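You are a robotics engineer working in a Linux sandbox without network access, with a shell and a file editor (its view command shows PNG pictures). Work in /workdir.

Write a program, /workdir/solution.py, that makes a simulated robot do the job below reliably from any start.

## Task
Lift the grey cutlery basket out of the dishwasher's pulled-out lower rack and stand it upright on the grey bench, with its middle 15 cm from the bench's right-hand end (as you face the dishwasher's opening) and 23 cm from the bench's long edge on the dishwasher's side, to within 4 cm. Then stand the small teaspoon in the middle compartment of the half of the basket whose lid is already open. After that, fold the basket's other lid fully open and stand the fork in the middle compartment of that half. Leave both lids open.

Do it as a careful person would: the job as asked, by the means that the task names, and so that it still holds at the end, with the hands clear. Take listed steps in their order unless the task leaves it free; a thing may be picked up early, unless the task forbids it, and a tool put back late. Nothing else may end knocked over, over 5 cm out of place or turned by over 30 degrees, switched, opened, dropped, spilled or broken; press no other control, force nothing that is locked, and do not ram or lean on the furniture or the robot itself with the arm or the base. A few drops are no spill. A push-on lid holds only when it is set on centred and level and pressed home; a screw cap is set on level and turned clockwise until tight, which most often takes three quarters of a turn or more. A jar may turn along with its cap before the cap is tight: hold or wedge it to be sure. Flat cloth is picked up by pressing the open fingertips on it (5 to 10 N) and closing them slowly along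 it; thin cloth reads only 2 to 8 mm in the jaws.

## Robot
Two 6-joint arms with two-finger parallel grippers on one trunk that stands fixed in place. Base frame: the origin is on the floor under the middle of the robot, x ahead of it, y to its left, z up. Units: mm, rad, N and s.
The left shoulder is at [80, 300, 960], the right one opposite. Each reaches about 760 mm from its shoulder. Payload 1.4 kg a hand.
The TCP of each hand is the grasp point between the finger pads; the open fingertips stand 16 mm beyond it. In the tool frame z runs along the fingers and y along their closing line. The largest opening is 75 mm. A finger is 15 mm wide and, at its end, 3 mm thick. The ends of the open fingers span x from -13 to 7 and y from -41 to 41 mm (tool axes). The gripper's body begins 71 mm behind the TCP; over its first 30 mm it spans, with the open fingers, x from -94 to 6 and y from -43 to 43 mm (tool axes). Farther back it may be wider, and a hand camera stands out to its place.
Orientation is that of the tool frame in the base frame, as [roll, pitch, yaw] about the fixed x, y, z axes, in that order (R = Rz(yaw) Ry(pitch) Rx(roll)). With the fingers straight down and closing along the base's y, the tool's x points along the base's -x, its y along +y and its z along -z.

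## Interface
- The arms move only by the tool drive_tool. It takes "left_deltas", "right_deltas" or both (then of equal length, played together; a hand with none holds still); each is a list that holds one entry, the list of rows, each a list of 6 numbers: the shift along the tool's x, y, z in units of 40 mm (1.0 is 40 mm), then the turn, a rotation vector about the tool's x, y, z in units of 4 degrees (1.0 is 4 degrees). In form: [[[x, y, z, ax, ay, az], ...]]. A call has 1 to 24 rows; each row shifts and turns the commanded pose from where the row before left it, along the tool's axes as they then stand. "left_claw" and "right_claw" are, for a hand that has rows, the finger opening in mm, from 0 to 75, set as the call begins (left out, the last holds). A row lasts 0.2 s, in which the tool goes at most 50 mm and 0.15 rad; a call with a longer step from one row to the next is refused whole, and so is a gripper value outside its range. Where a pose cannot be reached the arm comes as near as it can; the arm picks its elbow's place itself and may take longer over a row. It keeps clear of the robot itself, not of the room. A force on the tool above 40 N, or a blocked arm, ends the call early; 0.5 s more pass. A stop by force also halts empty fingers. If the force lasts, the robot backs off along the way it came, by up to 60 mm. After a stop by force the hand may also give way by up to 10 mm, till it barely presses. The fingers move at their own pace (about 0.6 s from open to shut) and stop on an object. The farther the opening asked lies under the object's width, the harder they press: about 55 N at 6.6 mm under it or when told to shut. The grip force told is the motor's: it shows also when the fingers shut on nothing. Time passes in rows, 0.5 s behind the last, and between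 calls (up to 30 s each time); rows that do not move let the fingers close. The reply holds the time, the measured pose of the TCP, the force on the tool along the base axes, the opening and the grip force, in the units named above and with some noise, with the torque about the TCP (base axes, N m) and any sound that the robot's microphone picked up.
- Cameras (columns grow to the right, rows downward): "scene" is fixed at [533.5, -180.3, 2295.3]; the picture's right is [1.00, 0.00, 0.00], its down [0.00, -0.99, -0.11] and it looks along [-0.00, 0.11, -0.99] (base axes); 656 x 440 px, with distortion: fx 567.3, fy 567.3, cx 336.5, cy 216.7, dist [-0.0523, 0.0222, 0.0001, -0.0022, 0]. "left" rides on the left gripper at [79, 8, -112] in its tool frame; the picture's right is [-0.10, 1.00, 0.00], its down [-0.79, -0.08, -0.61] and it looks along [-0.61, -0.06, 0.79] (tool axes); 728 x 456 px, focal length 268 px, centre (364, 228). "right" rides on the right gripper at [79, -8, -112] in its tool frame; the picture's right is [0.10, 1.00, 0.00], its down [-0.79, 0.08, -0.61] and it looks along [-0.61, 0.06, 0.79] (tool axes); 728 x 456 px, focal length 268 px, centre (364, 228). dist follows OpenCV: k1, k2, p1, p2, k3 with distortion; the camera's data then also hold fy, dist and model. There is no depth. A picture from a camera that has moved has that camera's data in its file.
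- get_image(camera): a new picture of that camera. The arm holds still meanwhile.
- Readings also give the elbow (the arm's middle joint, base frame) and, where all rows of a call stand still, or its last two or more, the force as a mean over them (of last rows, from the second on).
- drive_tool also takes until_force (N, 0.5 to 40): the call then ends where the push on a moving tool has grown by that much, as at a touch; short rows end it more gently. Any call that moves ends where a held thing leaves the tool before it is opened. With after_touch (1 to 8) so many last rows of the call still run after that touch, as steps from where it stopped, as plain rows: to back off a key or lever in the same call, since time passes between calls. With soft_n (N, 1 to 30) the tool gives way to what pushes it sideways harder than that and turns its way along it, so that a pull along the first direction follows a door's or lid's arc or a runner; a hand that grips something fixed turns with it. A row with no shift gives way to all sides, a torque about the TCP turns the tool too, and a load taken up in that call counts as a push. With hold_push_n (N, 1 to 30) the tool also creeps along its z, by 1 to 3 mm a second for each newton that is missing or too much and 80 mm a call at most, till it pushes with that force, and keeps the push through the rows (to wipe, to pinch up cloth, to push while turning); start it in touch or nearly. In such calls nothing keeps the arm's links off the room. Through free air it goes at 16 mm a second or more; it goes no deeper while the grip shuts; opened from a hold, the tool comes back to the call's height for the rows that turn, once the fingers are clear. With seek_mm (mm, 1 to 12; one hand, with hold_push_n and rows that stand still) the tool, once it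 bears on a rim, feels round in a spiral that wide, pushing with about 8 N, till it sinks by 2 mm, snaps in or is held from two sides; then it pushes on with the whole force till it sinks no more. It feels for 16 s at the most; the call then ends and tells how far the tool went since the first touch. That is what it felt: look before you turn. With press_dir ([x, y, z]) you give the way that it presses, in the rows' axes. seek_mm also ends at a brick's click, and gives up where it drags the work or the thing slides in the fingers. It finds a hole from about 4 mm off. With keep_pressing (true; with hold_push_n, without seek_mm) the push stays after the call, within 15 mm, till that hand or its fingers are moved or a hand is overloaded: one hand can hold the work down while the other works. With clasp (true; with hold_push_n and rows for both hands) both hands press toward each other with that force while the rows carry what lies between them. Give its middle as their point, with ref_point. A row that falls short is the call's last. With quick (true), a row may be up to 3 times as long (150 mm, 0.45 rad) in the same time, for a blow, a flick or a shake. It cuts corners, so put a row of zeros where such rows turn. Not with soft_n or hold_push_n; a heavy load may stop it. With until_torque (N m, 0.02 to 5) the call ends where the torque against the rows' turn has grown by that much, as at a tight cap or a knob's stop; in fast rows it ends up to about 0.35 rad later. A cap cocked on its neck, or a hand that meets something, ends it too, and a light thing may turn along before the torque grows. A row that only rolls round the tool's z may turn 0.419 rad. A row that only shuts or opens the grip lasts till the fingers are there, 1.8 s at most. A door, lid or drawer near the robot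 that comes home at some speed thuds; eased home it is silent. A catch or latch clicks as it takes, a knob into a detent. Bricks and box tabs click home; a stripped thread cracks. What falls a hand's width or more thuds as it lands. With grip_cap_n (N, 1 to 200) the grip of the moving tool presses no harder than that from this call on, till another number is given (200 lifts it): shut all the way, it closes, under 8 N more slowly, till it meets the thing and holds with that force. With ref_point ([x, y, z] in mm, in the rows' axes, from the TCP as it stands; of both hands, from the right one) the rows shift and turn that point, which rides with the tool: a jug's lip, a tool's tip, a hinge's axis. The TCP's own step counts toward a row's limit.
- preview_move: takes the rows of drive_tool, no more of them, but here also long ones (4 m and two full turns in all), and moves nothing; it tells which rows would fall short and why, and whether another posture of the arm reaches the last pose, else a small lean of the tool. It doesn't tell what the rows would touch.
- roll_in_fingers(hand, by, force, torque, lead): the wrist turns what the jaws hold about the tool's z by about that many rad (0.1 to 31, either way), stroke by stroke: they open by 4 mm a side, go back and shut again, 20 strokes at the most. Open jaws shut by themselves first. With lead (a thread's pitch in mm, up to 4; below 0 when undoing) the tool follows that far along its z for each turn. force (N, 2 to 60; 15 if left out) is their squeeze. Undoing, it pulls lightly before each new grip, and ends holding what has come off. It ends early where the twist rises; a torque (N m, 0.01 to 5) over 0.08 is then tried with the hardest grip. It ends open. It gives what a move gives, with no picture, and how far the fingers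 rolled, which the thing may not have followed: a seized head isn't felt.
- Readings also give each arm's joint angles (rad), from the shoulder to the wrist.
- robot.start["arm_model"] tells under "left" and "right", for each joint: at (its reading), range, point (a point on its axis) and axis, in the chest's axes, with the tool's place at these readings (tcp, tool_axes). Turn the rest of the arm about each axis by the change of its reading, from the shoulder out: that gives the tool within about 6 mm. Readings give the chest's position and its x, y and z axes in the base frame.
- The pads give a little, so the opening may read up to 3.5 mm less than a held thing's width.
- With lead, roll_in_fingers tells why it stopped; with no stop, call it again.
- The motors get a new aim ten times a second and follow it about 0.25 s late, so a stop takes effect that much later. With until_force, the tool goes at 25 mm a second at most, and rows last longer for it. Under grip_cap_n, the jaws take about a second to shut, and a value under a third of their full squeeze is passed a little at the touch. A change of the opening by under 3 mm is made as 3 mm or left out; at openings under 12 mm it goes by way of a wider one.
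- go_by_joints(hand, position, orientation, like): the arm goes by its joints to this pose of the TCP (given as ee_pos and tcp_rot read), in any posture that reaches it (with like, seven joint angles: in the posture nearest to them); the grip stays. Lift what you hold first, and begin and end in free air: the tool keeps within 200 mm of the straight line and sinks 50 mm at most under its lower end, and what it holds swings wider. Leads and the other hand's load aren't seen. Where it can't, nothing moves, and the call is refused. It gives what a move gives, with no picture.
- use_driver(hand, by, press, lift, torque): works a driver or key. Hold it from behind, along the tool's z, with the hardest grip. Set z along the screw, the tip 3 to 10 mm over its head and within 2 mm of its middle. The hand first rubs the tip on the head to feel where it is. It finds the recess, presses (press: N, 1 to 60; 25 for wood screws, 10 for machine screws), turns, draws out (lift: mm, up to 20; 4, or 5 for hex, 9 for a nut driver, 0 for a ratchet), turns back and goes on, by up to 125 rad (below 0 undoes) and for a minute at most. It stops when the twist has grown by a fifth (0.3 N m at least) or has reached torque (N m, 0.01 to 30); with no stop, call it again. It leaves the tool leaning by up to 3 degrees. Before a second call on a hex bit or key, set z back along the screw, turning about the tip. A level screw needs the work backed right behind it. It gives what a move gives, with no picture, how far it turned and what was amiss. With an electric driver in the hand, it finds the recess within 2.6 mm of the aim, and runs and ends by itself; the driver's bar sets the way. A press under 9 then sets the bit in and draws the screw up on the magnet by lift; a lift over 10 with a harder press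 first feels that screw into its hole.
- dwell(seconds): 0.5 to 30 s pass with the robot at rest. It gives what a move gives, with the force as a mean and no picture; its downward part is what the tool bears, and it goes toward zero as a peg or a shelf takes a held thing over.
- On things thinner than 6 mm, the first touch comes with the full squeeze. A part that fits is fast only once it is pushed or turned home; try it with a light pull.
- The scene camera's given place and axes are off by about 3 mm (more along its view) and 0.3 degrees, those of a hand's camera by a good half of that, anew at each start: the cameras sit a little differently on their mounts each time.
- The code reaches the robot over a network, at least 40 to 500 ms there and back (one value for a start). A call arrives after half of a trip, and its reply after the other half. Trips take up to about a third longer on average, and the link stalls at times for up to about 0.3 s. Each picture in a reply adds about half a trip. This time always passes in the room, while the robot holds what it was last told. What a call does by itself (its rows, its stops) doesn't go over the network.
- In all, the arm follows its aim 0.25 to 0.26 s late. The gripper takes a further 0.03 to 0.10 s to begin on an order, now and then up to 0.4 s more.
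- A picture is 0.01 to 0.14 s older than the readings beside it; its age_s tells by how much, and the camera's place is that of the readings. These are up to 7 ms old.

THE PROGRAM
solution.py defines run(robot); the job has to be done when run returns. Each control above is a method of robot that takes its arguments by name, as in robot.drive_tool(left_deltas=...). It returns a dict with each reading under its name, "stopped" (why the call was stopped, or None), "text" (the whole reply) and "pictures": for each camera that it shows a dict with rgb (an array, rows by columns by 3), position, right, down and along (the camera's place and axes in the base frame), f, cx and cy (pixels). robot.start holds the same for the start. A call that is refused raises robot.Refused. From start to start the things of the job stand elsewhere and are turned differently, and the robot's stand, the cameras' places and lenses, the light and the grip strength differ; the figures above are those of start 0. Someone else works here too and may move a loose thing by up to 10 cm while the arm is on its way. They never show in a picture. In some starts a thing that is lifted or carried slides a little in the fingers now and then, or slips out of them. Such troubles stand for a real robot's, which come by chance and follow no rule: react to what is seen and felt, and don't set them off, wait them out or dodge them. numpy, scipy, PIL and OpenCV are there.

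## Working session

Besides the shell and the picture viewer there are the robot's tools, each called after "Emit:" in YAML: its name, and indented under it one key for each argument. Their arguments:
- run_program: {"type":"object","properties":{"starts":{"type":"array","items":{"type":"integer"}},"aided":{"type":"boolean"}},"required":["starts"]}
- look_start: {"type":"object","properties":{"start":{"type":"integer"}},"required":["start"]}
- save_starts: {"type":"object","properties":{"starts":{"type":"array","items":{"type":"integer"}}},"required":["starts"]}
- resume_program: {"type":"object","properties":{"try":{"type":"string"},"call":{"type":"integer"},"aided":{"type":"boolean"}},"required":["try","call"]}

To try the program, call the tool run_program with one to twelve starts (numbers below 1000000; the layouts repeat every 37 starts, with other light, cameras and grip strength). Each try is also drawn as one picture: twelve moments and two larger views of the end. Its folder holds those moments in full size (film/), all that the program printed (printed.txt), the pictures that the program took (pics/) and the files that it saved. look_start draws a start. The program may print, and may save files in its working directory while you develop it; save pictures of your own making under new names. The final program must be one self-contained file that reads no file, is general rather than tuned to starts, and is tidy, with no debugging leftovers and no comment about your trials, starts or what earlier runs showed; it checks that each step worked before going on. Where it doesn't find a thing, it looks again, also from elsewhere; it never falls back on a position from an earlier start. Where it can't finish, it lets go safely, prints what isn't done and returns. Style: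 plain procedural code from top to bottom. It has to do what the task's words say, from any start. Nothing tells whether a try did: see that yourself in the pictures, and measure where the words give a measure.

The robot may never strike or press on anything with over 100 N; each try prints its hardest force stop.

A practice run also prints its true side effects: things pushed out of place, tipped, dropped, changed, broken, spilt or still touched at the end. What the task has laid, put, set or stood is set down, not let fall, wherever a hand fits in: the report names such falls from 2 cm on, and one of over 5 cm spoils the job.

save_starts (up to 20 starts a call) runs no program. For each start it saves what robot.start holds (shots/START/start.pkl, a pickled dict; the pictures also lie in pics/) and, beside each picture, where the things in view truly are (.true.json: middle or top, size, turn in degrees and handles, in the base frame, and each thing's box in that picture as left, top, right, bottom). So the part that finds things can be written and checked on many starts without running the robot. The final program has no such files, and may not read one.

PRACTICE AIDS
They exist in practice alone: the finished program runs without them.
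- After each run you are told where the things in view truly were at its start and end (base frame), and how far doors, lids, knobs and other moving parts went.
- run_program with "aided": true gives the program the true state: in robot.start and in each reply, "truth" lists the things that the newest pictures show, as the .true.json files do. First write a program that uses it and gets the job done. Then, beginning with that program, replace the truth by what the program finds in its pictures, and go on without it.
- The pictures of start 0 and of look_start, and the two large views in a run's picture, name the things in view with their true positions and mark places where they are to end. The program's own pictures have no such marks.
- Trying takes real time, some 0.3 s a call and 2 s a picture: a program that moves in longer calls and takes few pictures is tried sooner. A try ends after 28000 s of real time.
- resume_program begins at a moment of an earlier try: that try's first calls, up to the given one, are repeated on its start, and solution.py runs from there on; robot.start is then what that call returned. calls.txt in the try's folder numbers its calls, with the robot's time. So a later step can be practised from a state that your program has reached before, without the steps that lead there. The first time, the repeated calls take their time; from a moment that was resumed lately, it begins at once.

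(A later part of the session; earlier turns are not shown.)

View /workdir/view/a.png

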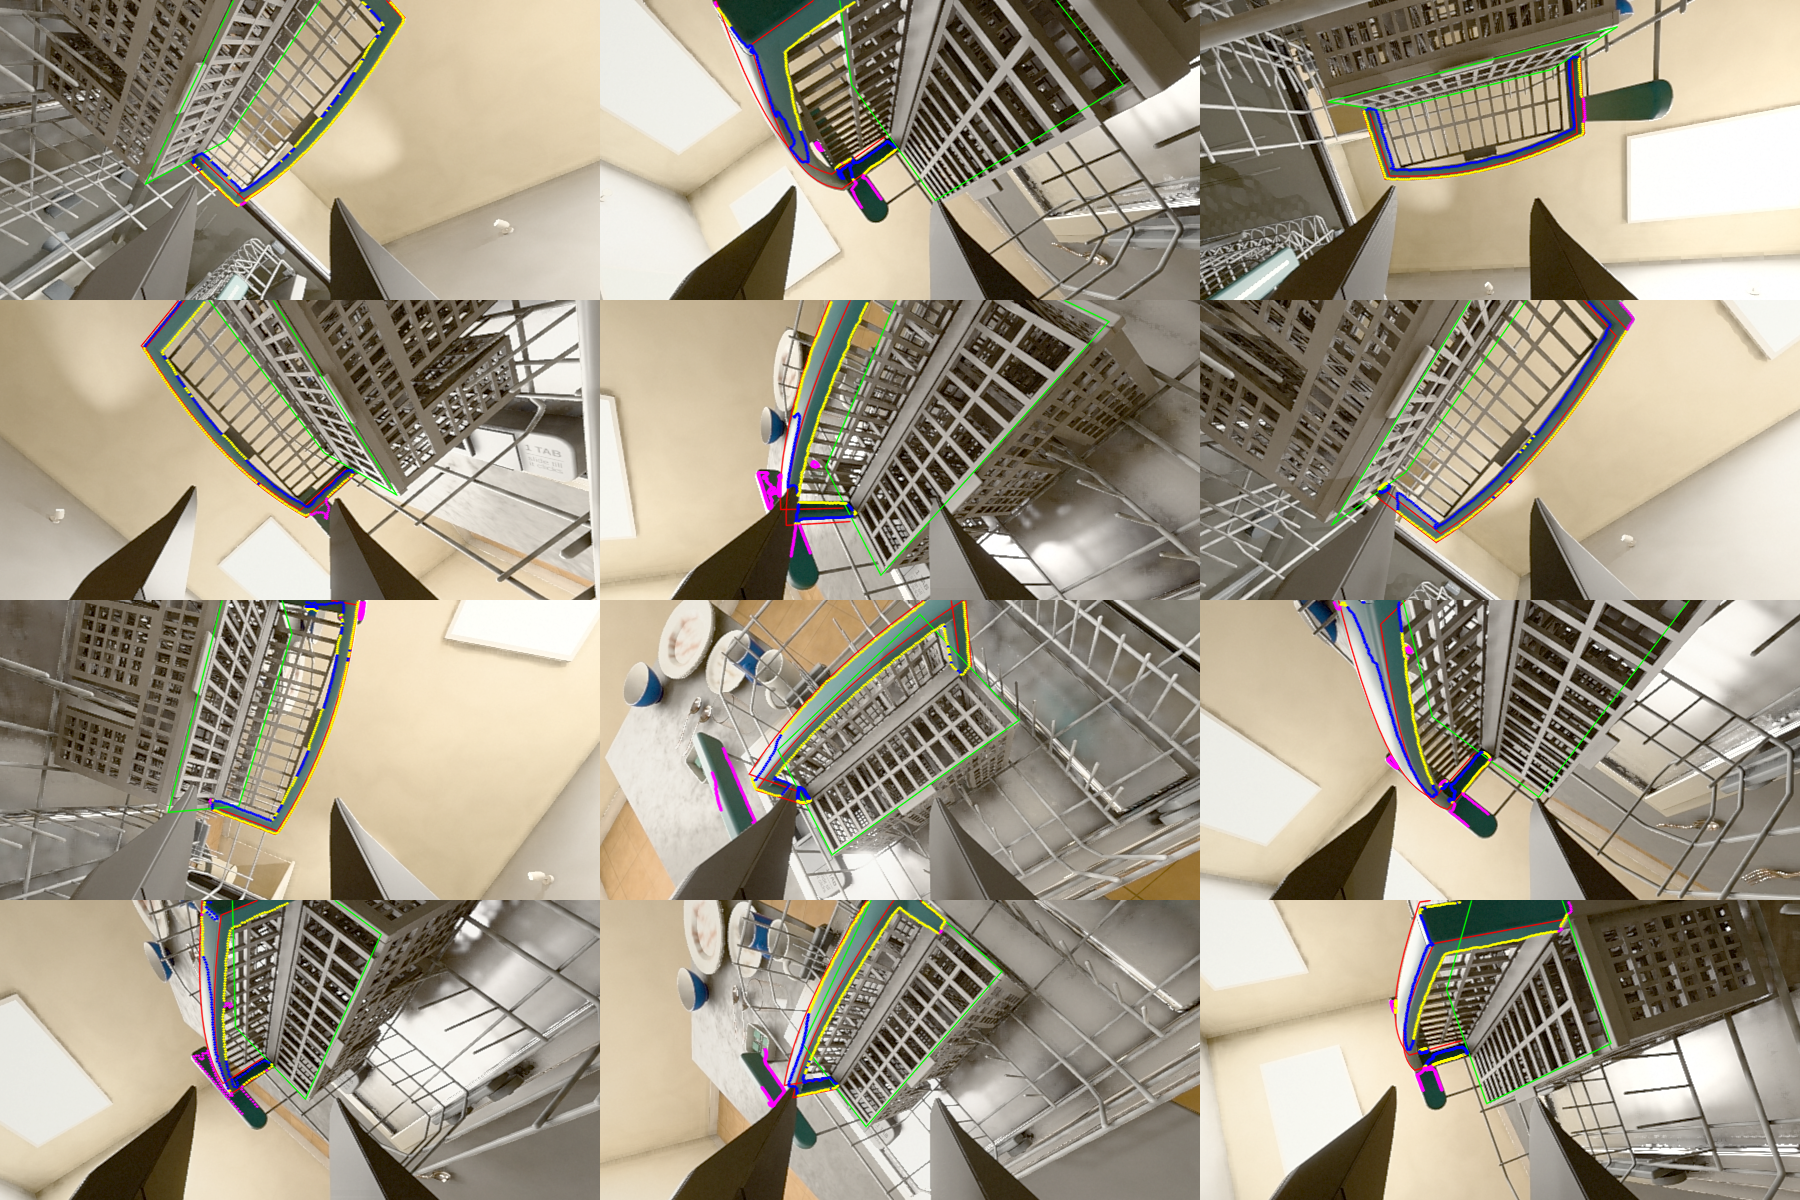

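```bash
cd /workdir && ls -la . parts dev && wc -l parts/* && cat parts/00_head.py parts/10_geometry.py
```

```text
.:
total 76
drwxr-xr-x 10 agent agent  4096 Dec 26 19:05 .
drwxr-xr-x 22 root  root   4096 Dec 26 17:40 ..
drwxr-xr-x  2 agent agent  4096 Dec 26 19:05 __pycache__
drwxr-xr-x  2 agent agent  4096 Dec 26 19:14 dev
drwxr-xr-x  2 agent agent  4096 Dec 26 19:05 parts
drwxr-xr-x  2 agent agent  4096 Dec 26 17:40 pics
drwxr-xr-x  8 agent agent  4096 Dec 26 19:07 runs
drwxr-xr-x 39 agent agent  4096 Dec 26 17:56 shots
-rw-r--r--  1 agent agent 34390 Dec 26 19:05 solution.py
drwxr-xr-x  3 agent agent  4096 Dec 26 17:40 start0
drwxr-xr-x  2 agent agent  4096 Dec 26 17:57 view

dev:
total 374548
drwxr-xr-x  2 agent agent      4096 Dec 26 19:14 .
drwxr-xr-x 10 agent agent      4096 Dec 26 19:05 ..
-rw-r--r--  1 agent agent      1629 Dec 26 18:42 a1.py
-rw-r--r--  1 agent agent      1151 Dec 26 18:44 a2.py
-rw-r--r--  1 agent agent      1930 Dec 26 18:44 a3.py
-rw-r--r--  1 agent agent       673 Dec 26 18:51 a4.py
-rw-r--r--  1 agent agent      7280 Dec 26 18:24 base.py
-rw-r--r--  1 agent agent      5538 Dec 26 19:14 c008.pkl
-rw-r--r--  1 agent agent  32835961 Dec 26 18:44 cams007.pkl
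-rw-r--r--  1 agent agent 294817370 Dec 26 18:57 cams_start.pkl
-rw-r--r--  1 agent agent       791 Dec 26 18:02 e1.py
-rw-r--r--  1 agent agent      1368 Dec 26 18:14 e2.py
-rw-r--r--  1 agent agent      2265 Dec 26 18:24 e3.py
-rw-r--r--  1 agent agent      1333 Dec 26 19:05 e4.py
-rw-r--r--  1 agent agent      1073 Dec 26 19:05 fake.py
-rw-r--r--  1 agent agent  22914663 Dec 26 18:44 fit007.pkl
-rw-r--r--  1 agent agent      2750 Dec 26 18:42 hfit.py
-rw-r--r--  1 agent agent      1129 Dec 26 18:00 kin0.py
-rw-r--r--  1 agent agent      2883 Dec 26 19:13 load.py
-rw-r--r--  1 agent agent      1250 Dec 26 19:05 log_tail.py
-rwxr-xr-x  1 agent agent       156 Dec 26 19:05 mk.sh
-rw-r--r--  1 agent agent       589 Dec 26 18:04 mont.py
-rw-r--r--  1 agent agent       737 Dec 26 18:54 t1.py
-rw-r--r--  1 agent agent       667 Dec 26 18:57 t2.py
-rw-r--r--  1 agent agent      1017 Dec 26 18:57 t3.py
-rw-r--r--  1 agent agent       759 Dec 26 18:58 t4.py
-rw-r--r--  1 agent agent       888 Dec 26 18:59 t5.py
-rw-r--r--  1 agent agent      1178 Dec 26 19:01 t6.py
-rw-r--r--  1 agent agent       967 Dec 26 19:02 t7.py
-rw-r--r--  1 agent agent      1057 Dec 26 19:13 t8.py
-rw-r--r--  1 agent agent       867 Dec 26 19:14 t9.py
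-rw-r--r--  1 agent agent      1023 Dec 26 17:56 tab.py
-rw-r--r--  1 agent agent      3114 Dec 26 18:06 viz.py
-rw-r--r--  1 agent agent      1528 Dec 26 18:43 vp.py
-rw-r--r--  1 agent agent  32824031 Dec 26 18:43 vp007.pkl

parts:
total 44
drwxr-xr-x  2 agent agent  4096 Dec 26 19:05 .
drwxr-xr-x 10 agent agent  4096 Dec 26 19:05 ..
-rw-r--r--  1 agent agent  1881 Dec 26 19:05 00_head.py
-rw-r--r--  1 agent agent  3812 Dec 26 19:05 10_geometry.py
-rw-r--r--  1 agent agent 10894 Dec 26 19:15 20_vision.py
-rw-r--r--  1 agent agent  3906 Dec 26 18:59 25_cutlery.py
-rw-r--r--  1 agent agent  8104 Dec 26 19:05 30_planning.py
-rw-r--r--  1 agent agent  3621 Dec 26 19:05 40_motion.py
   44 parts/00_head.py
   98 parts/10_geometry.py
  205 parts/20_vision.py
   69 parts/25_cutlery.py
  138 parts/30_planning.py
   97 parts/40_motion.py
  651 total
"""Moves the cutlery basket from the dishwasher to the bench and stands the teaspoon and the fork in it.

Lengths are in mm, angles in rad, and a pose is a 4 x 4 matrix in the robot's base frame.
"""
import cv2
import numpy as np
from numpy.linalg import inv, norm
from scipy.optimize import least_squares
from scipy.spatial.transform import Rotation

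DEG = np.pi / 180

# The robot.
SIDE = {'left': -1, 'right': 1}
UPPER_ARM, FOREARM, WRIST_LINK, HAND_LINK = 264, np.array([245., 0, 60]), 74, np.array([44, 0, 166.3])
JOINT_LOW = np.array([-2.583, -1.536, 0.035, -1.536, 0.035, -2.059])
JOINT_HIGH = np.array([3.019, 2.059, 3.054, 1.536, 3.107, 2.059])
FRICTION = np.array([0.12, 0.33, 0.3, 0.22, 0.24, 0.27]) * DEG
PARKED = np.array([0, -45, 112, 78, 90, 0]) * DEG

# The furniture.
BENCH_TOP, BENCH_WIDTH = 710, 730
RACK_FLOOR, RACK_GRIP_HEIGHT = 837, 1020

# The basket, in its own frame: origin under its middle, y along its handle.
BAR_MIDDLE, BAR_BOW, POST = 213.3, 13.5, 106.5
HINGE, LID_WIDTH, TAB_END, LID_OPEN = (12, 128), 72, 81, 86 * DEG

# The cutlery as it lies, from the handle's end to the head: place along it, half width, height of its edge.
CUTLERY = {
    'teaspoon': np.array([[-70, 2, 4], [-67, 4.5, 3], [-56, 5.2, 2], [-40, 4.5, 4], [-10, 3.2, 10], [12, 2.3, 13], [20, 2.8, 11],
                          [24, 6, 10], [30, 11, 9], [38, 13.8, 9], [46, 14.5, 9], [55, 13, 9], [63, 9.5, 9], [68, 5, 9], [70, 1, 9]]),
    'fork': np.array([[-97.5, 2.5, 5], [-94, 6, 4], [-80, 6.5, 2], [-50, 5.3, 5], [-20, 3.3, 11], [5, 2.3, 14], [15, 3, 13],
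                      [25, 7.5, 9], [35, 11, 5], [45, 12.5, 3], [60, 12.3, 3], [80, 11.5, 10], [97.5, 10.5, 21]]),
}

NO_LOAD = np.zeros((0, 4))
NOW, ARM, WORLD = {}, {}, {}  # the newest readings, each arm's state, and what is known of the room


class Setback(Exception):
    """A step did not go as it should."""


# ---------------------------------------------------------------- geometry and kinematics

def turn(axis, angle):
    """Rotation matrices about the x, y or z axis (0, 1, 2), for one angle or many."""
    c, s = np.cos(angle), np.sin(angle)
    i, j = (axis + 1) % 3, (axis + 2) % 3
    rot = np.zeros(np.shape(angle) + (3, 3))
    rot[..., axis, axis] = 1
    rot[..., i, i], rot[..., i, j], rot[..., j, i], rot[..., j, j] = c, -s, s, c
    return rot


def spin(vector):
    return Rotation.from_rotvec(vector).as_matrix()


def spin_vector(rot):
    return Rotation.from_matrix(rot).as_rotvec()


def unit(v):
    return v / norm(v, axis=-1, keepdims=True)


def heading(v):
    return np.arctan2(v[1], v[0])


def pose_of(position, rot=np.eye(3)):
    pose = np.zeros(np.broadcast_shapes(np.shape(position)[:-1], rot.shape[:-2]) + (4, 4))
    pose[..., :3, :3], pose[..., :3, 3], pose[..., 3, 3] = rot, position, 1
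    return pose


def upright(position, yaw):
    return pose_of(position, turn(2, yaw))


def shifted(pose, shift):
    """The pose moved along the base axes."""
    return pose_of(pose[..., :3, 3] + shift, pose[..., :3, :3])


def apply(pose, points):
    return np.asarray(points, float) @ pose[:3, :3].T + pose[:3, 3]


def pointing(yaw, pitch, roll=0.0):
    """Tool axes with the fingers along yaw and pitched down; at no roll the camera is underneath."""
    return turn(2, yaw) @ turn(1, pitch + np.pi / 2) @ turn(2, roll)


def between(start, end, step=25.0, turn_step=0.07):
    """Poses along the straight way from start to end, the end included."""
    twist = spin_vector(end[:3, :3] @ start[:3, :3].T)
    shift = end[:3, 3] - start[:3, 3]
    count = int(max(norm(shift) / step, norm(twist) / turn_step)) + 1
    part = np.arange(1, count + 1)[:, None] / count
    return pose_of(start[:3, 3] + part * shift, spin(part * twist) @ start[:3, :3])


def links(hand, q):
    """Tool pose, and the shoulder, elbow, wrist and hand joints, for joint angles of shape (..., 6)."""
    side = SIDE[hand]
    swing = turn(2, side * q[..., 0])
    shoulder = [60, -300 * side, 960] + swing @ [20, 0, 0]
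    elbow = shoulder + swing @ turn(1, q[..., 1]) @ [0, 0, UPPER_ARM]
    wrist = elbow + swing @ turn(1, q[..., 1] + q[..., 2] - np.pi / 2) @ FOREARM
    bend = swing @ turn(1, q[..., 1] + q[..., 2] + q[..., 3] - np.pi / 2)
    knuckle = wrist + bend @ [WRIST_LINK, 0, 0]
    rot = bend @ turn(2, side * (np.pi / 2 - q[..., 4])) @ turn(0, side * q[..., 5]) @ turn(1, np.pi / 2)
    return pose_of(knuckle + rot @ HAND_LINK, rot), shoulder, elbow, wrist, knuckle, bend[..., 2]


def tool_at(hand, q):
    return links(hand, q)[0]


def joints_for(hand, pose):
    """Joint angles for tool poses of shape (..., 4, 4); NaN where the arm is too short."""
    side = SIDE[hand]
    x, y, z = np.moveaxis(pose[..., :3, 3] - pose[..., :3, :3] @ HAND_LINK - [60, -300 * side, 960], -1, 0)
    swing = np.arctan2(y, x)
    rot = turn(2, -swing) @ pose[..., :3, :3] @ turn(1, -np.pi / 2)
    yaw = np.arcsin(np.clip(rot[..., 1, 0], -1, 1))
    pitch = np.arctan2(-rot[..., 2, 0], rot[..., 0, 0])
    rest = turn(2, -yaw) @ turn(1, -pitch) @ rot
    out, up = np.hypot(x, y) - 20 - WRIST_LINK * np.cos(pitch), z + WRIST_LINK * np.sin(pitch)
    lower = norm(FOREARM)
    cos = (out ** 2 + up ** 2 - UPPER_ARM ** 2 - lower ** 2) / (2 * UPPER_ARM * lower)
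    fold = np.arccos(np.where(np.abs(cos) <= 1, cos, np.nan))
    lift = np.arctan2(out, up) - np.arctan2(lower * np.sin(fold), UPPER_ARM + lower * np.cos(fold))
    elbow = fold + np.arctan2(FOREARM[2], FOREARM[0])
    wrist = (pitch - lift - elbow + 1.5 * np.pi) % (2 * np.pi) - np.pi
    roll = np.arctan2(rest[..., 2, 1], rest[..., 1, 1])
    return np.stack([side * swing, lift, elbow, wrist, np.pi / 2 - side * yaw, side * roll], -1)
```

```bash
cd /workdir && cat parts/20_vision.py parts/25_cutlery.py
```

```text
# ---------------------------------------------------------------- pictures

def camera_of(picture):
    """A picture with its lens and its pose, whose axes are the picture's right, down and along."""
    axes = np.array([picture['right'], picture['down'], picture['along']]).T
    lens = np.array([[picture['f'], 0, picture['cx']], [0, picture.get('fy', picture['f']), picture['cy']], [0, 0, 1]])
    return {'rgb': np.asarray(picture['rgb'], np.float32), 'pose': pose_of(picture['position'], spin(spin_vector(axes))),
            'lens': lens, 'dist': np.array(picture.get('dist', np.zeros(5)), float)}


def project(cam, points):
    local = apply(inv(cam['pose']), points)
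    x, y = np.moveaxis(np.clip(local[..., :2] / np.maximum(local[..., 2:], 1e-3), -3, 3), -1, 0)
    k1, k2, p1, p2, k3 = cam['dist']
    r2 = x * x + y * y
    gain = 1 + r2 * (k1 + r2 * (k2 + r2 * k3))
    bent = [x * gain + 2 * p1 * x * y + p2 * (r2 + 2 * x * x), y * gain + 2 * p2 * x * y + p1 * (r2 + 2 * y * y)]
    return np.stack(bent, -1) * np.diag(cam['lens'])[:2] + cam['lens'][:2, 2]


def rays(cam, pixels):
    flat = cv2.undistortPoints(np.asarray(pixels, float).reshape(-1, 1, 2), cam['lens'], cam['dist'])[:, 0]
    return unit(np.c_[flat, np.ones(len(flat))]) @ cam['pose'][:3, :3].T


def on_level(cam, pixels, height):
    way, eye = rays(cam, pixels), cam['pose'][:3, 3]
    return eye + way * (height - eye[2]) / way[:, 2:]


def sample(image, pixels):
    """The image at a two-dimensional array of pixel places; NaN outside it."""
    return cv2.remap(image, pixels.astype(np.float32), None, cv2.INTER_LINEAR,
                     borderMode=cv2.BORDER_CONSTANT, borderValue=(np.nan,) * 4)


def edge_misfit(cam):
    """A function that tells how far each straight edge in the picture is from running in given directions."""
    grey = np.uint8(255 * (cam['rgb'].mean(2) / 255) ** 0.7)
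    ends = cv2.createLineSegmentDetector().detect(grey)[0][:, 0]
    length = norm(ends[:, :2] - ends[:, 2:], axis=1)
    ends, length = ends[length > 18], length[length > 18]
    first, second = rays(cam, ends[:, :2]), rays(cam, ends[:, 2:])
    normal, middle = unit(np.cross(first, second)), unit(first + second)

    def misfit(directions):
        error = directions @ normal.T / np.sqrt(np.maximum(1 - (directions @ middle.T) ** 2, 0.01))
        return np.take_along_axis(error, np.abs(error).argmin(-2)[..., None, :], -2)[..., 0, :]
    return misfit, length


def level_directions(cam):
    """Yaws in a quarter turn, and how much straight edge runs along or across each."""
    misfit, length = edge_misfit(cam)
    yaws = np.arange(0, 90, 0.1) * DEG
    return yaws, np.exp(-(misfit(turn(2, -yaws)[:, :2]) / 0.015) ** 2) @ length


def camera_twist(cam, yaws):
    """The small rotation that squares the picture with the room's edges, and its covariance."""
    misfit, length = edge_misfit(cam)
    room = np.vstack([turn(2, -yaw)[:2] for yaw in yaws] + [[0, 0, 1]])
    tries = np.mgrid[-9:10, -9:10, -9:10].reshape(3, -1).T * DEG
    support = np.concatenate([np.exp(-(misfit(room @ spin(part)) / 0.015) ** 2) @ length for part in np.array_split(tries, 20)])
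    fit = least_squares(lambda twist: misfit(room @ spin(twist)) * np.sqrt(length) / 0.04, tries[support.argmax()], loss='cauchy')
    return fit.x, inv(fit.jac.T @ fit.jac + np.eye(3))


# ---------------------------------------------------------------- finding the basket and the furniture

def teal_patches(cam):
    """The outlines of the teal things in the picture, as arrays of pixel places."""
    red, green, blue = cv2.split(cv2.GaussianBlur(cam['rgb'], (0, 0), 0.7))
    teal = (np.minimum(green, 1.3 * blue) - red) / (green + red + 16)
    teal = (teal - np.percentile(teal[teal < 0.08], 75)) * (blue < 1.4 * green)
    level = np.maximum(0.06, 0.4 * cv2.dilate(teal, np.ones((5, 5))))
    fine = np.uint8(cv2.resize(teal - level, None, fx=2, fy=2) > 0)
    outlines = cv2.findContours(fine, cv2.RETR_EXTERNAL, cv2.CHAIN_APPROX_NONE)[0]
    return [outline[:, 0] / 2 - 0.25 for outline in outlines if cv2.contourArea(outline) > 60]


def handle_distance(points):
    """Signed distance from points in the basket's frame to its arched handle."""
    x, y, z = np.abs(points[..., 0]), np.abs(points[..., 1]), points[..., 2]
    arch = np.abs(np.maximum(z - BAR_MIDDLE + BAR_BOW * (y / POST) ** 2, y - POST))
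    across, through = x - 6.8, np.maximum(arch - 2.3, 131 - z)
    return np.hypot(np.maximum(across, 0), np.maximum(through, 0)) + np.minimum(np.maximum(across, through), 0) - 3.4


def nearest_to_handle(basket, eyes, ways):
    """For each ray, the point where it comes closest to the handle, in the basket's frame."""
    eyes, ways = apply(inv(basket), eyes)[:, None], (ways @ basket[:3, :3])[:, None]
    depth = np.sum(([0, 0, 180] - eyes) * ways, -1)
    for steps in (np.arange(-130, 131, 4), np.arange(-3, 3.1, 0.75)):
        points = eyes + (depth + steps)[..., None] * ways
        depth = depth + steps[handle_distance(points).argmin(1), None]
    return (eyes + depth[..., None] * ways)[:, 0], depth[:, 0]


def outline_rays(cam, basket, within):
    """For the teal outlines near the handle: eye, ray, outward direction and angle per pixel, one row a point."""
    rows = [np.zeros((0, 10))]
    for outline in teal_patches(cam):
        outward = unit(np.roll(outline, -4, 0) - np.roll(outline, 4, 0) + 1e-6)[:, ::-1] * [-1, 1]
        inside = ((outline > 1.5) & (outline < np.array(cam['rgb'].shape[1::-1]) - 2.5)).all(1)
        chosen = np.flatnonzero(inside)[::1 + len(outline) // 400]
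        if len(chosen) > 20:
            way = rays(cam, outline[chosen])
            eye, beside = np.tile(cam['pose'][:3, 3], (len(way), 1)), rays(cam, (outline + outward)[chosen]) - way
            near = handle_distance(nearest_to_handle(basket, eye, way)[0]) < within
            rows.append(np.c_[eye, way, unit(beside), norm(beside, axis=1)][near & (near.mean() > 0.3)])
    return np.vstack(rows)


def fit_basket(cams, basket, spread):
    """The basket's pose from the outline of its handle, or None.

    spread tells how far the guess may be off: along the basket's x, y and z, then about them.
    """
    rows = np.vstack([outline_rays(cam, basket, 2.5 * spread[0] + 10) for cam in cams])
    if len(rows) < 60:
        return None
    bar, change = pose_of([0, 0, BAR_MIDDLE]), np.zeros(6)
    for loose in np.r_[np.geomspace(1.5 * spread[0], 0.3, 24), [0.3] * 6]:
        found = basket @ bar @ pose_of(change[:3], spin(change[3:])) @ inv(bar)
        points, depth = nearest_to_handle(found, rows[:, :3], rows[:, 3:6])
        error, pixel = handle_distance(points), np.abs(depth) * rows[:, 9]
        normal = handle_distance(points[:, None] + 0.3 * np.eye(3)) - handle_distance(points[:, None] - 0.3 * np.eye(3))
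        way, outward = rows[:, 3:6] @ found[:3, :3], rows[:, 6:9] @ found[:3, :3]
        normal = unit(normal - way * np.sum(normal * way, 1, keepdims=True) + 1e-9)
        facing = np.sum(normal * outward, 1) > 0.6
        slope, scale = np.c_[normal, np.cross(points - bar[:3, 3], normal)], np.hypot(loose, 0.7 * pixel)
        weight = 0.2 * facing / (scale * (1 + (error / scale / 1.5) ** 2)) ** 2
        stiffness = slope.T @ (slope * weight[:, None]) + np.diag(1 / np.square(spread))
        change = change + np.linalg.solve(stiffness, slope.T @ (weight * error) - change / np.square(spread))
    close = facing & (np.abs(error) < 0.6 + pixel)
    return found if close.mean() > 0.45 and np.ptp(points[close, 1]) > 70 else None


def teal_bars(cam, height):
    """Middle, yaw and length of each slender teal thing, taken to lie at the given height."""
    bars = []
    for outline in teal_patches(cam):
        flat = np.float32(on_level(cam, outline, height)[:, :2])
        along = cv2.fitLine(flat, cv2.DIST_HUBER, 0, 0.01, 0.01)[:2, 0]
        lengthwise, crosswise = flat @ along, flat @ [-along[1], along[0]]
        if np.ptp(lengthwise) > 120:
            middle = turn(2, heading(along)) @ [(lengthwise.min() + lengthwise.max()) / 2, np.median(crosswise), height]
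            bars.append((middle, heading(along), np.ptp(lengthwise)))
    return bars


def find_dishwasher(cam):
    """Poses of the rack's grip (y points the way the rack is pulled out) and of the basket behind it."""
    yaws, support = level_directions(cam)
    for grip, grip_yaw, grip_length in teal_bars(cam, RACK_GRIP_HEIGHT):
        for bar, bar_yaw, bar_length in teal_bars(cam, RACK_FLOOR + BAR_MIDDLE):
            if abs(np.cos(bar_yaw - grip_yaw)) > 0.5 or norm(grip - bar) > 300 or bar_length < grip_length + 15:
                continue
            off = (yaws - grip_yaw + np.pi / 4) % (np.pi / 2) - np.pi / 4
            yaw = grip_yaw + off[np.argmax(support * (np.abs(off) < 5 * DEG))]
            yaw += np.pi * (turn(2, yaw)[:, 1] @ (grip - bar) < 0)
            across = bar_yaw + np.pi / 2
            across += np.pi * (turn(2, across)[:, 0] @ bar > 0)
            basket = fit_basket([cam], upright(bar - [0, 0, BAR_MIDDLE], across), [10, 10, 1, 0.01, 0.01, 0.1])
            if basket is not None:
                return upright(grip * [1, 1, 0], yaw), basket
    return None


def plan_view(cam, frame, xs, ys):
    """The picture laid flat on the frame's xy plane; rows run along ys and columns along xs."""
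    x, y = np.meshgrid(xs, ys)
    return sample(cam['rgb'], project(cam, apply(frame, np.stack([x, y, 0 * x], -1))))


def find_bench(cam, washer):
    """Pose of the bench top's corner between its right-hand end and its edge on the dishwasher's side.

    x runs along that edge and y across the bench.
    """
    yaws, support = level_directions(cam)
    off = (yaws - heading(washer[:, 0]) + np.pi / 4) % (np.pi / 2) - np.pi / 4
    best, corner = 0, None
    for _ in range(2):
        peak = off[support.argmax()]
        support = support * (np.abs(off - peak) > 4 * DEG)
        frame = upright(washer[:3, 3] + [0, 0, BENCH_TOP], heading(washer[:, 0]) + peak)
        xs, ys = np.arange(-1000, 600, 2.0), np.arange(-600, 900, 2.0)
        view = cv2.GaussianBlur(plan_view(cam, frame, xs, ys), (0, 0), 1)
        light = np.log(view.mean(2) + 4)
        tint = (view[..., 0] - view[..., 2]) / (view.sum(2) + 12)
        front = norm(np.stack(np.meshgrid(xs, ys - 350), -1), axis=2) < 110
        unlike = np.maximum(np.abs(tint - np.nanmedian(tint[front])) / 0.14, (np.nanmedian(light[front]) - light) / 1.8)
        grey = np.clip(1.5 - 2 * unlike, 0, 1)
        end = np.nansum(grey[:, 4:] - grey[:, :-4], 0)
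        edge = np.nansum(grey[4:] - grey[:-4], 1)
        span = BENCH_WIDTH // 2
        edges = edge[:-span] - edge[span:]
        if min(end.max(), edges.max()) > max(best, 60):
            best = min(end.max(), edges.max())
            corner = frame @ pose_of([xs[end.argmax() + 2], ys[edges.argmax() + 2], 0])
    return corner


# ---------------------------------------------------------------- finding the cutlery

def outline_of(name):
    """Points all round a piece of cutlery, in its own frame, and their outward normals."""
    shape = CUTLERY[name]
    loop = np.vstack([shape, shape[::-1] * [1, -1, 1], shape[:1]])
    run = np.r_[0, np.cumsum(norm(np.diff(loop, axis=0), axis=1))]
    places = np.arange(0, run[-1], 2.5)
    points, ahead = (np.stack([np.interp(places + more, run, column) for column in loop.T], 1) for more in (0, 0.1))
    return points, unit((ahead - points)[:, [1, 0, 2]] * [-1, 1, 0])


def outline_strength(cam, name, poses, width):
    """For each pose, how well the picture has an edge all round the piece and a calm surface beyond it."""
    points, normals = outline_of(name)
    light = np.log(cv2.GaussianBlur(cam['rgb'], (0, 0), 0.6) + 8)
    seen = []
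    for out in (-width, width, 3 * width):
        world = (points + out * normals) @ poses[:, :3, :3].transpose(0, 2, 1) + poses[:, None, :3, 3]
        seen.append(sample(light, project(cam, world)))
    step, beyond = (np.tanh(norm(a - b, axis=2) / 0.5) for a, b in zip(seen, seen[1:]))
    return np.nan_to_num(step - beyond).mean(1)


def refine_piece(cam, name, pose, spread):
    """The pose near a guess at which the outline fits best, and its strength; spread is in the piece's axes."""
    pixel = norm(pose[:3, 3] - cam['pose'][:3, 3]) / cam['lens'][0, 0]
    random, middle, deviation = np.random.default_rng(0), np.zeros(6), np.diag(spread)
    for width in np.geomspace(max(2.5, pixel), max(1.0, pixel), 9):
        tries = middle + random.normal(size=(400, 6)) @ deviation
        poses = pose @ pose_of(tries[:, :3], spin(tries[:, 3:]))
        strength = outline_strength(cam, name, poses, width)
        best = tries[np.argsort(0.002 * np.square(tries / spread).sum(1) - strength)[:30]]
        middle, deviation = best.mean(0), np.linalg.cholesky(np.cov(best.T) + np.diag(np.square(spread)) * 1e-4).T
    pose = pose @ pose_of(middle[:3], spin(middle[3:]))
    return pose, outline_strength(cam, name, pose[None], width)[0]


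def find_piece(cam, name, centre, reach, may_lie_at, height_doubt):
    """The pose of the named piece on the bench within reach of a place, or None."""
    step = 2.0
    span = np.arange(-reach - 120, reach + 120, step)
    frame = pose_of([centre[0], centre[1], BENCH_TOP])
    view = plan_view(cam, shifted(frame, [0, 0, 7]), span, span)
    known = np.isfinite(view).all(2)
    if not known.any():
        return None
    view[~known] = np.median(view[known], 0)
    ground = cv2.medianBlur(np.uint8(view), 25).astype(np.float32)
    odd = np.tanh(norm(np.log((view + 8) / (ground + 8)), axis=2) / 0.35) * known
    places = apply(frame, np.stack([*np.meshgrid(span, span), 0 * odd], -1))
    allowed = may_lie_at(places) & (norm(places - frame[:3, 3], axis=2) < reach)
    matches = []
    for yaw in np.arange(0, 360, 4) * DEG:
        body = np.zeros((115, 115), np.uint8)
        corners = (outline_of(name)[0] @ turn(2, yaw).T)[:, :2] / step + 57
        cv2.fillPoly(body, [np.int32(corners * 16)], 1, shift=4)
        ring = cv2.dilate(body, np.ones((11, 11))) - cv2.dilate(body, np.ones((3, 3)))
        score = cv2.filter2D(odd, -1, np.float32(body / body.sum() - 1.5 * ring / ring.sum())) * allowed
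        matches.append((score.max(), places.reshape(-1, 3)[score.argmax()], yaw))
    tried, fits = [], []
    for score, place, yaw in sorted(matches, key=lambda match: -match[0]):
        if len(tried) < 3 and score > 0.1 and all(norm(place - p) > 40 or np.cos(yaw - y) < 0.9 for p, y in tried):
            tried.append((place, yaw))
            pose, strength = refine_piece(cam, name, upright(place, yaw), [4, 2, height_doubt, 1e-3, 1e-3, 0.04])
            fits.append((strength + score, strength, score, pose))
    return max(fits, key=lambda fit: fit[0]) if fits else None
```

```bash
cd /workdir && cat parts/30_planning.py parts/40_motion.py
```

```text
# ---------------------------------------------------------------- keeping clear of things

def box(pose, xs, ys, zs):
    spans = np.array([xs, ys, zs], float)
    return pose @ pose_of(spans.mean(1)), np.ptp(spans, axis=1) / 2


def hinge(basket, half, angle):
    """The frame of the lid of one half (+1 or -1): x runs from the hinge to the tab, z is the lid's upper face."""
    return basket @ upright([half * HINGE[0], 0, HINGE[1]], np.pi * (half < 0)) @ pose_of([0, 0, 0], turn(1, -angle))


def obstacles(hand, skip=()):
    """Boxes round everything known that this hand's arm must not meet, but for the named things."""
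    base = np.eye(4)
    things = {'robot': [box(base, (-65, 165), (-420, 420), (800, 893)), box(base, (-40, 40), (-40, 40), (893, 2000))]}
    for other in set(SIDE) - {hand}:
        tool, shoulder, elbow, wrist = links(other, read_joints(other))[:4]
        things['arm'] = [box(tool, (-100, 100), (-62, 62), (-240, 16))]
        for a, b in ((shoulder, elbow), (elbow, wrist)):
            along = turn(2, heading(b - a)) @ turn(1, np.arccos(unit(b - a)[2]))
            things['arm'].append(box(pose_of(a, along), (-60, 60), (-45, 45), (-45, norm(b - a) + 45)))
    if 'bench' in WORLD:
        washer = WORLD['washer']
        things['bench'] = [box(WORLD['bench'], (0, 1700), (0, BENCH_WIDTH), (-100, 0))]
        things['washer'] = [box(washer, (-300, 300), (-500, 138), (BENCH_TOP, 790)), box(washer, (-275, 275), (-500, 110), (790, 835)),
                            box(washer, (-305, 305), (-1100, -478), (0, 1650)), box(washer, (-95, 95), (-15, 12), (950, 1032))]
        things['rack'] = [box(washer, (-260, 260), (-500, 8), (835, 965))]
    if 'basket' in WORLD:
        basket = WORLD['basket']
        things['basket'] = [box(basket, (-81, 81), (-113, 113), (0, 90)), box(basket, (-14, 14), (-113, 113), (90, 131))]
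        things['handle'] = [box(basket, (-10, 10), (-45, 45), (205, 219))]
        for half in (1, -1):
            things['basket'] += [box(basket, (half * 77, half * 81), (-113, 113), (90, 128)),
                                 box(basket, (-81, 81), (half * 109, half * 113), (90, 128)),
                                 box(basket, (-10, 10), (half * 100, half * 113), (128, 207))]
            things['handle'].append(box(basket, (-10, 10), (half * 45, half * 100), (196, 216)))
            lid = hinge(basket, half, WORLD['lids'][half])
            things['lid', half] = [box(lid, (0, LID_WIDTH), (-103, 103), (-3, 3)), box(lid, (LID_WIDTH, TAB_END), (-20, 20), (-3, 3))]
    for name, pose in WORLD['lying'].items():
        things[name] = [box(pose, CUTLERY[name][[0, -1], 0], (-14, 14), (0, CUTLERY[name][:, 2].max()))]
    for name, half in WORLD['standing'].items():
        things[name] = [box(WORLD['basket'], (half * 10, half * 110), (-60, 60), (90, np.ptp(CUTLERY[name][:, 0])))]
    boxes = [one for name, group in things.items() if name not in skip for one in group]
    return inv(np.array([pose for pose, _ in boxes])), np.array([size for _, size in boxes])


def hand_balls(claw):
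    """Balls (x, y, z, radius) in the tool frame that stand for the hand; those of the fingertips come first."""
    fin = [(5, 14), (-8, 14), (5, 5), (-15, 5), (5, -5), (-25, -5), (5, -15), (-35, -15), (5, -25), (-20, -25), (-46, -25),
           (5, -35), (-57, -35), (5, -45), (-30, -45), (-72, -45), (4, -55), (-20, -55), (-45, -55), (-70, -55), (-91, -55)]
    balls = [(x, side * (claw / 2 + 2 + face * 0.3 * (14 - z)), z, 2) for x, z in fin for side in (1, -1) for face in (0, 1)]
    balls += [(x, y, -73, 12) for x in (-6, -32, -58, -84) for y in (-34, -11, 11, 34)]
    balls += [(-44, 0, z, 31) for z in (-105, -135, -165)]
    return np.array(balls + [(x, 0, -112, 12) for x in (0, 20, 40, 60)] + [(87, 0, -114, 22)], float)


def arm_balls(hand, q, claw, load):
    """Centres and radii of balls round the hand, its load and the arm, for joint angles of shape (n, 6)."""
    tool, shoulder, elbow, wrist, knuckle, motor = links(hand, q)
    local = np.vstack([hand_balls(claw), load])
    centres = local[:, :3] @ tool[:, :3, :3].transpose(0, 2, 1) + tool[:, None, :3, 3]
    limbs = [(knuckle + 70 * motor, 38), (wrist + 50 * motor, 35), (wrist, 42), (elbow, 55), ((shoulder + elbow) / 2, 40)]
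    limbs += [(elbow + part * (wrist - elbow), 38) for part in (0.2, 0.4, 0.6, 0.8)]
    return np.concatenate([centres, np.stack([c for c, _ in limbs], 1)], 1), np.r_[local[:, 3], [r for _, r in limbs]]


def box_distance(boxes, points):
    """Signed distance from each point to the nearest box."""
    flat, nearest = points.reshape(-1, 3).T.astype(np.float32), np.inf
    for inverse, size in zip(*map(np.float32, boxes)):
        over = np.abs(inverse[:3, :3] @ flat + inverse[:3, 3:]) - size[:, None]
        nearest = np.minimum(nearest, np.sqrt(np.square(np.maximum(over, 0)).sum(0)) + np.minimum(over.max(0), 0))
    return nearest.reshape(points.shape[:-1])


def clearance(hand, q, boxes, claw, load=NO_LOAD, tips=True):
    """The room that the arm has at each set of joint angles, toward the boxes and toward its own links."""
    centres, radii = arm_balls(hand, q, claw, load)
    gaps = (box_distance(boxes, centres) - radii)[:, 0 if tips else 16:].min(1)
    shoulder, elbow, wrist, knuckle = links(hand, q)[1:5]
    outlying = np.r_[0, len(hand_balls(claw)) - 1 + np.arange(len(load) + 1)]
    for a, b in ((shoulder - [0, 0, 60], elbow), (elbow, wrist)):
        offset, limb = centres[:, outlying] - a[:, None], (b - a)[:, None]
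        part = np.clip((offset * limb).sum(2) / np.square(limb).sum(2), 0, 1)[..., None]
        gaps = np.minimum(gaps, (norm(offset - part * limb, axis=2) - radii[outlying] - 35).min(1))
    outward = np.sum((knuckle - shoulder) * turn(2, SIDE[hand] * q[:, 0])[:, :, 0], 1)
    return np.minimum(gaps, outward - 40)


def joint_room(q):
    """How far the nearest joint is from its limit, or the elbow from being straight."""
    return np.nan_to_num(np.minimum(np.minimum(q - JOINT_LOW, JOINT_HIGH - q).min(-1), q[..., 2] - 0.42), nan=-1)


def ease(hand, poses, boxes, claw, load=NO_LOAD, tips=True):
    """A mark in mm for each of n ways through k tool poses, shape (n, k, 4, 4); above zero it can be done."""
    q = joints_to_reach(hand, poses)
    marks = 200 * (joint_room(q).min(1) - 1.5 * DEG)
    able = marks > 0
    if able.any():
        gaps = clearance(hand, q[able].reshape(-1, 6), boxes, claw, load, tips)
        marks[able] = np.minimum(marks[able], gaps.reshape(able.sum(), -1).min(1))
    return marks


def joint_way(start, end, step):
    """Joint angles from start to end, the end included, so close that the tool moves by about step between them."""
    count = int(np.abs(end - start) @ [400, 350, 300, 200, 150, 60] / step) + 1
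    return np.linspace(start, end, count + 1)[1:]


def route(hand, start, goal):
    """Sets of joint angles that lead to the goal through free air, or None."""
    boxes, claw, load = obstacles(hand), ARM[hand]['claw'], ARM[hand]['load']
    ends = np.array([start, goal])
    end_gaps = clearance(hand, ends, boxes, claw, load)

    def free(a, b):
        q = joint_way(a, b, 25)
        needed = np.minimum(30, (end_gaps - 3 + 50 * norm(q[:, None] - ends, axis=2)).min(1))
        return all((clearance(hand, q[k::4], boxes, claw, load) > needed[k::4]).all() for k in range(min(4, len(q))))

    if free(start, goal):
        return [goal]
    random = np.random.default_rng(0)
    vias = start + random.random((900, 1)) * (goal - start) + random.normal(size=(900, 6)) * random.uniform(0.1, 0.8, (900, 1))
    vias = vias[joint_room(vias) > 5 * DEG]
    vias = vias[clearance(hand, vias, boxes, claw, load) > 45]
    from_start, to_goal = [], []
    for via in sorted(vias, key=lambda via: norm(via - ends, axis=1).sum())[:120]:
        from_start += [via] * free(start, via)
        to_goal += [via] * free(via, goal)
        if from_start and to_goal and from_start[-1] is to_goal[-1]:
            return [via, goal]
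    return next(([a, b, goal] for a in from_start[:15] for b in to_goal[:15] if free(a, b)), None)


# ---------------------------------------------------------------- moving

def read_pose(hand):
    return pose_of(NOW[hand + '_ee_pos'], Rotation.from_euler('xyz', NOW[hand + '_tcp_rot']).as_matrix())


def read_joints(hand):
    q = joints_for(hand, read_pose(hand))
    return q if np.isfinite(q).all() else np.delete(NOW[hand + '_joint angles'], 2)


def true_tool(hand, q):
    return tool_at(hand, q + ARM[hand]['offset'])


def joints_to_reach(hand, poses):
    return joints_for(hand, poses) - ARM[hand]['offset']


def tool_now(hand):
    return true_tool(hand, read_joints(hand))


def tool_aimed(hand):
    return true_tool(hand, ARM[hand]['aim'])


def rest_where_it_is(hand):
    ARM[hand].update(sent=read_pose(hand), aim=read_joints(hand), bias=np.zeros(6), lean=np.zeros(6))


def drive(hand, way, claw=None, **options):
    """Plays sets of joint angles as rows, with allowances for sag and friction."""
    arm = ARM[hand]
    if claw is not None:
        arm['claw'], options[hand + '_claw'] = claw, float(claw)
    rows = []
    for q in way:
        arm['lean'] = np.where(np.abs(q - arm['aim']) > 0.001, np.sign(q - arm['aim']), arm['lean'])
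        command = np.clip(q + arm['bias'] + FRICTION * arm['lean'], JOINT_LOW + 0.002, JOINT_HIGH - 0.002)
        for pose in between(arm['sent'], tool_at(hand, command), 45, 0.14):
            move = inv(arm['sent']) @ pose
            rows.append(np.r_[move[:3, 3] / 40, spin_vector(move[:3, :3]) / (4 * DEG)].tolist())
            arm['sent'] = pose
        arm['aim'] = q
    for first in range(0, len(rows), 24):
        NOW.update(WORLD['robot'].drive_tool(**{hand + '_deltas': [rows[first:first + 24]]}, **options))
        if NOW['stopped']:
            rest_where_it_is(hand)
            raise Setback('the %s arm was stopped: %s' % (hand, NOW['stopped']))


def settle(hand, within):
    """Leads the soft arm on till its readings are at the aim."""
    arm = ARM[hand]
    for _ in range(4):
        miss = inv(tool_aimed(hand)) @ tool_now(hand)
        if max(norm(miss[:3, 3]), 100 * norm(spin_vector(miss[:3, :3]))) < within:
            return
        error = arm['aim'] - read_joints(hand)
        arm['lean'] = np.where(np.abs(error) > 0.0015, np.sign(error), arm['lean'])
        arm['bias'] = np.clip(arm['bias'] + 0.9 * error, -0.1, 0.1)
        drive(hand, [arm['aim']])


def glide(hand, poses, step=25.0, within=2.0, claw=None):
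    """Moves the tool in straight lines through the poses."""
    stops = [tool_aimed(hand)] + list(np.reshape(poses, (-1, 4, 4)))
    way = joints_to_reach(hand, np.concatenate([between(a, b, step) for a, b in zip(stops, stops[1:])]))
    if not np.isfinite(way).all() or (way < JOINT_LOW - 0.03).any() or (way > JOINT_HIGH + 0.03).any():
        raise Setback('the %s arm cannot follow the line' % hand)
    drive(hand, way, claw)
    if within:
        settle(hand, within)


def travel(hand, goal, within=3.0, claw=None):
    """Goes through free air to a tool pose or to a set of joint angles."""
    goal = goal if np.ndim(goal) == 1 else joints_to_reach(hand, goal)
    vias = route(hand, ARM[hand]['aim'], goal) if np.isfinite(goal).all() else None
    if vias is None:
        raise Setback('the %s arm finds no free way' % hand)
    stops = [ARM[hand]['aim']] + vias
    drive(hand, np.concatenate([joint_way(a, b, 55) for a, b in zip(stops, stops[1:])]), claw)
    if within:
        settle(hand, within)


def set_claw(hand, claw, **options):
    drive(hand, [ARM[hand]['aim']] * 3, claw, **options)
    return NOW[hand + '_opening']


def park(hand):
    travel(hand, PARKED, within=None)
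```

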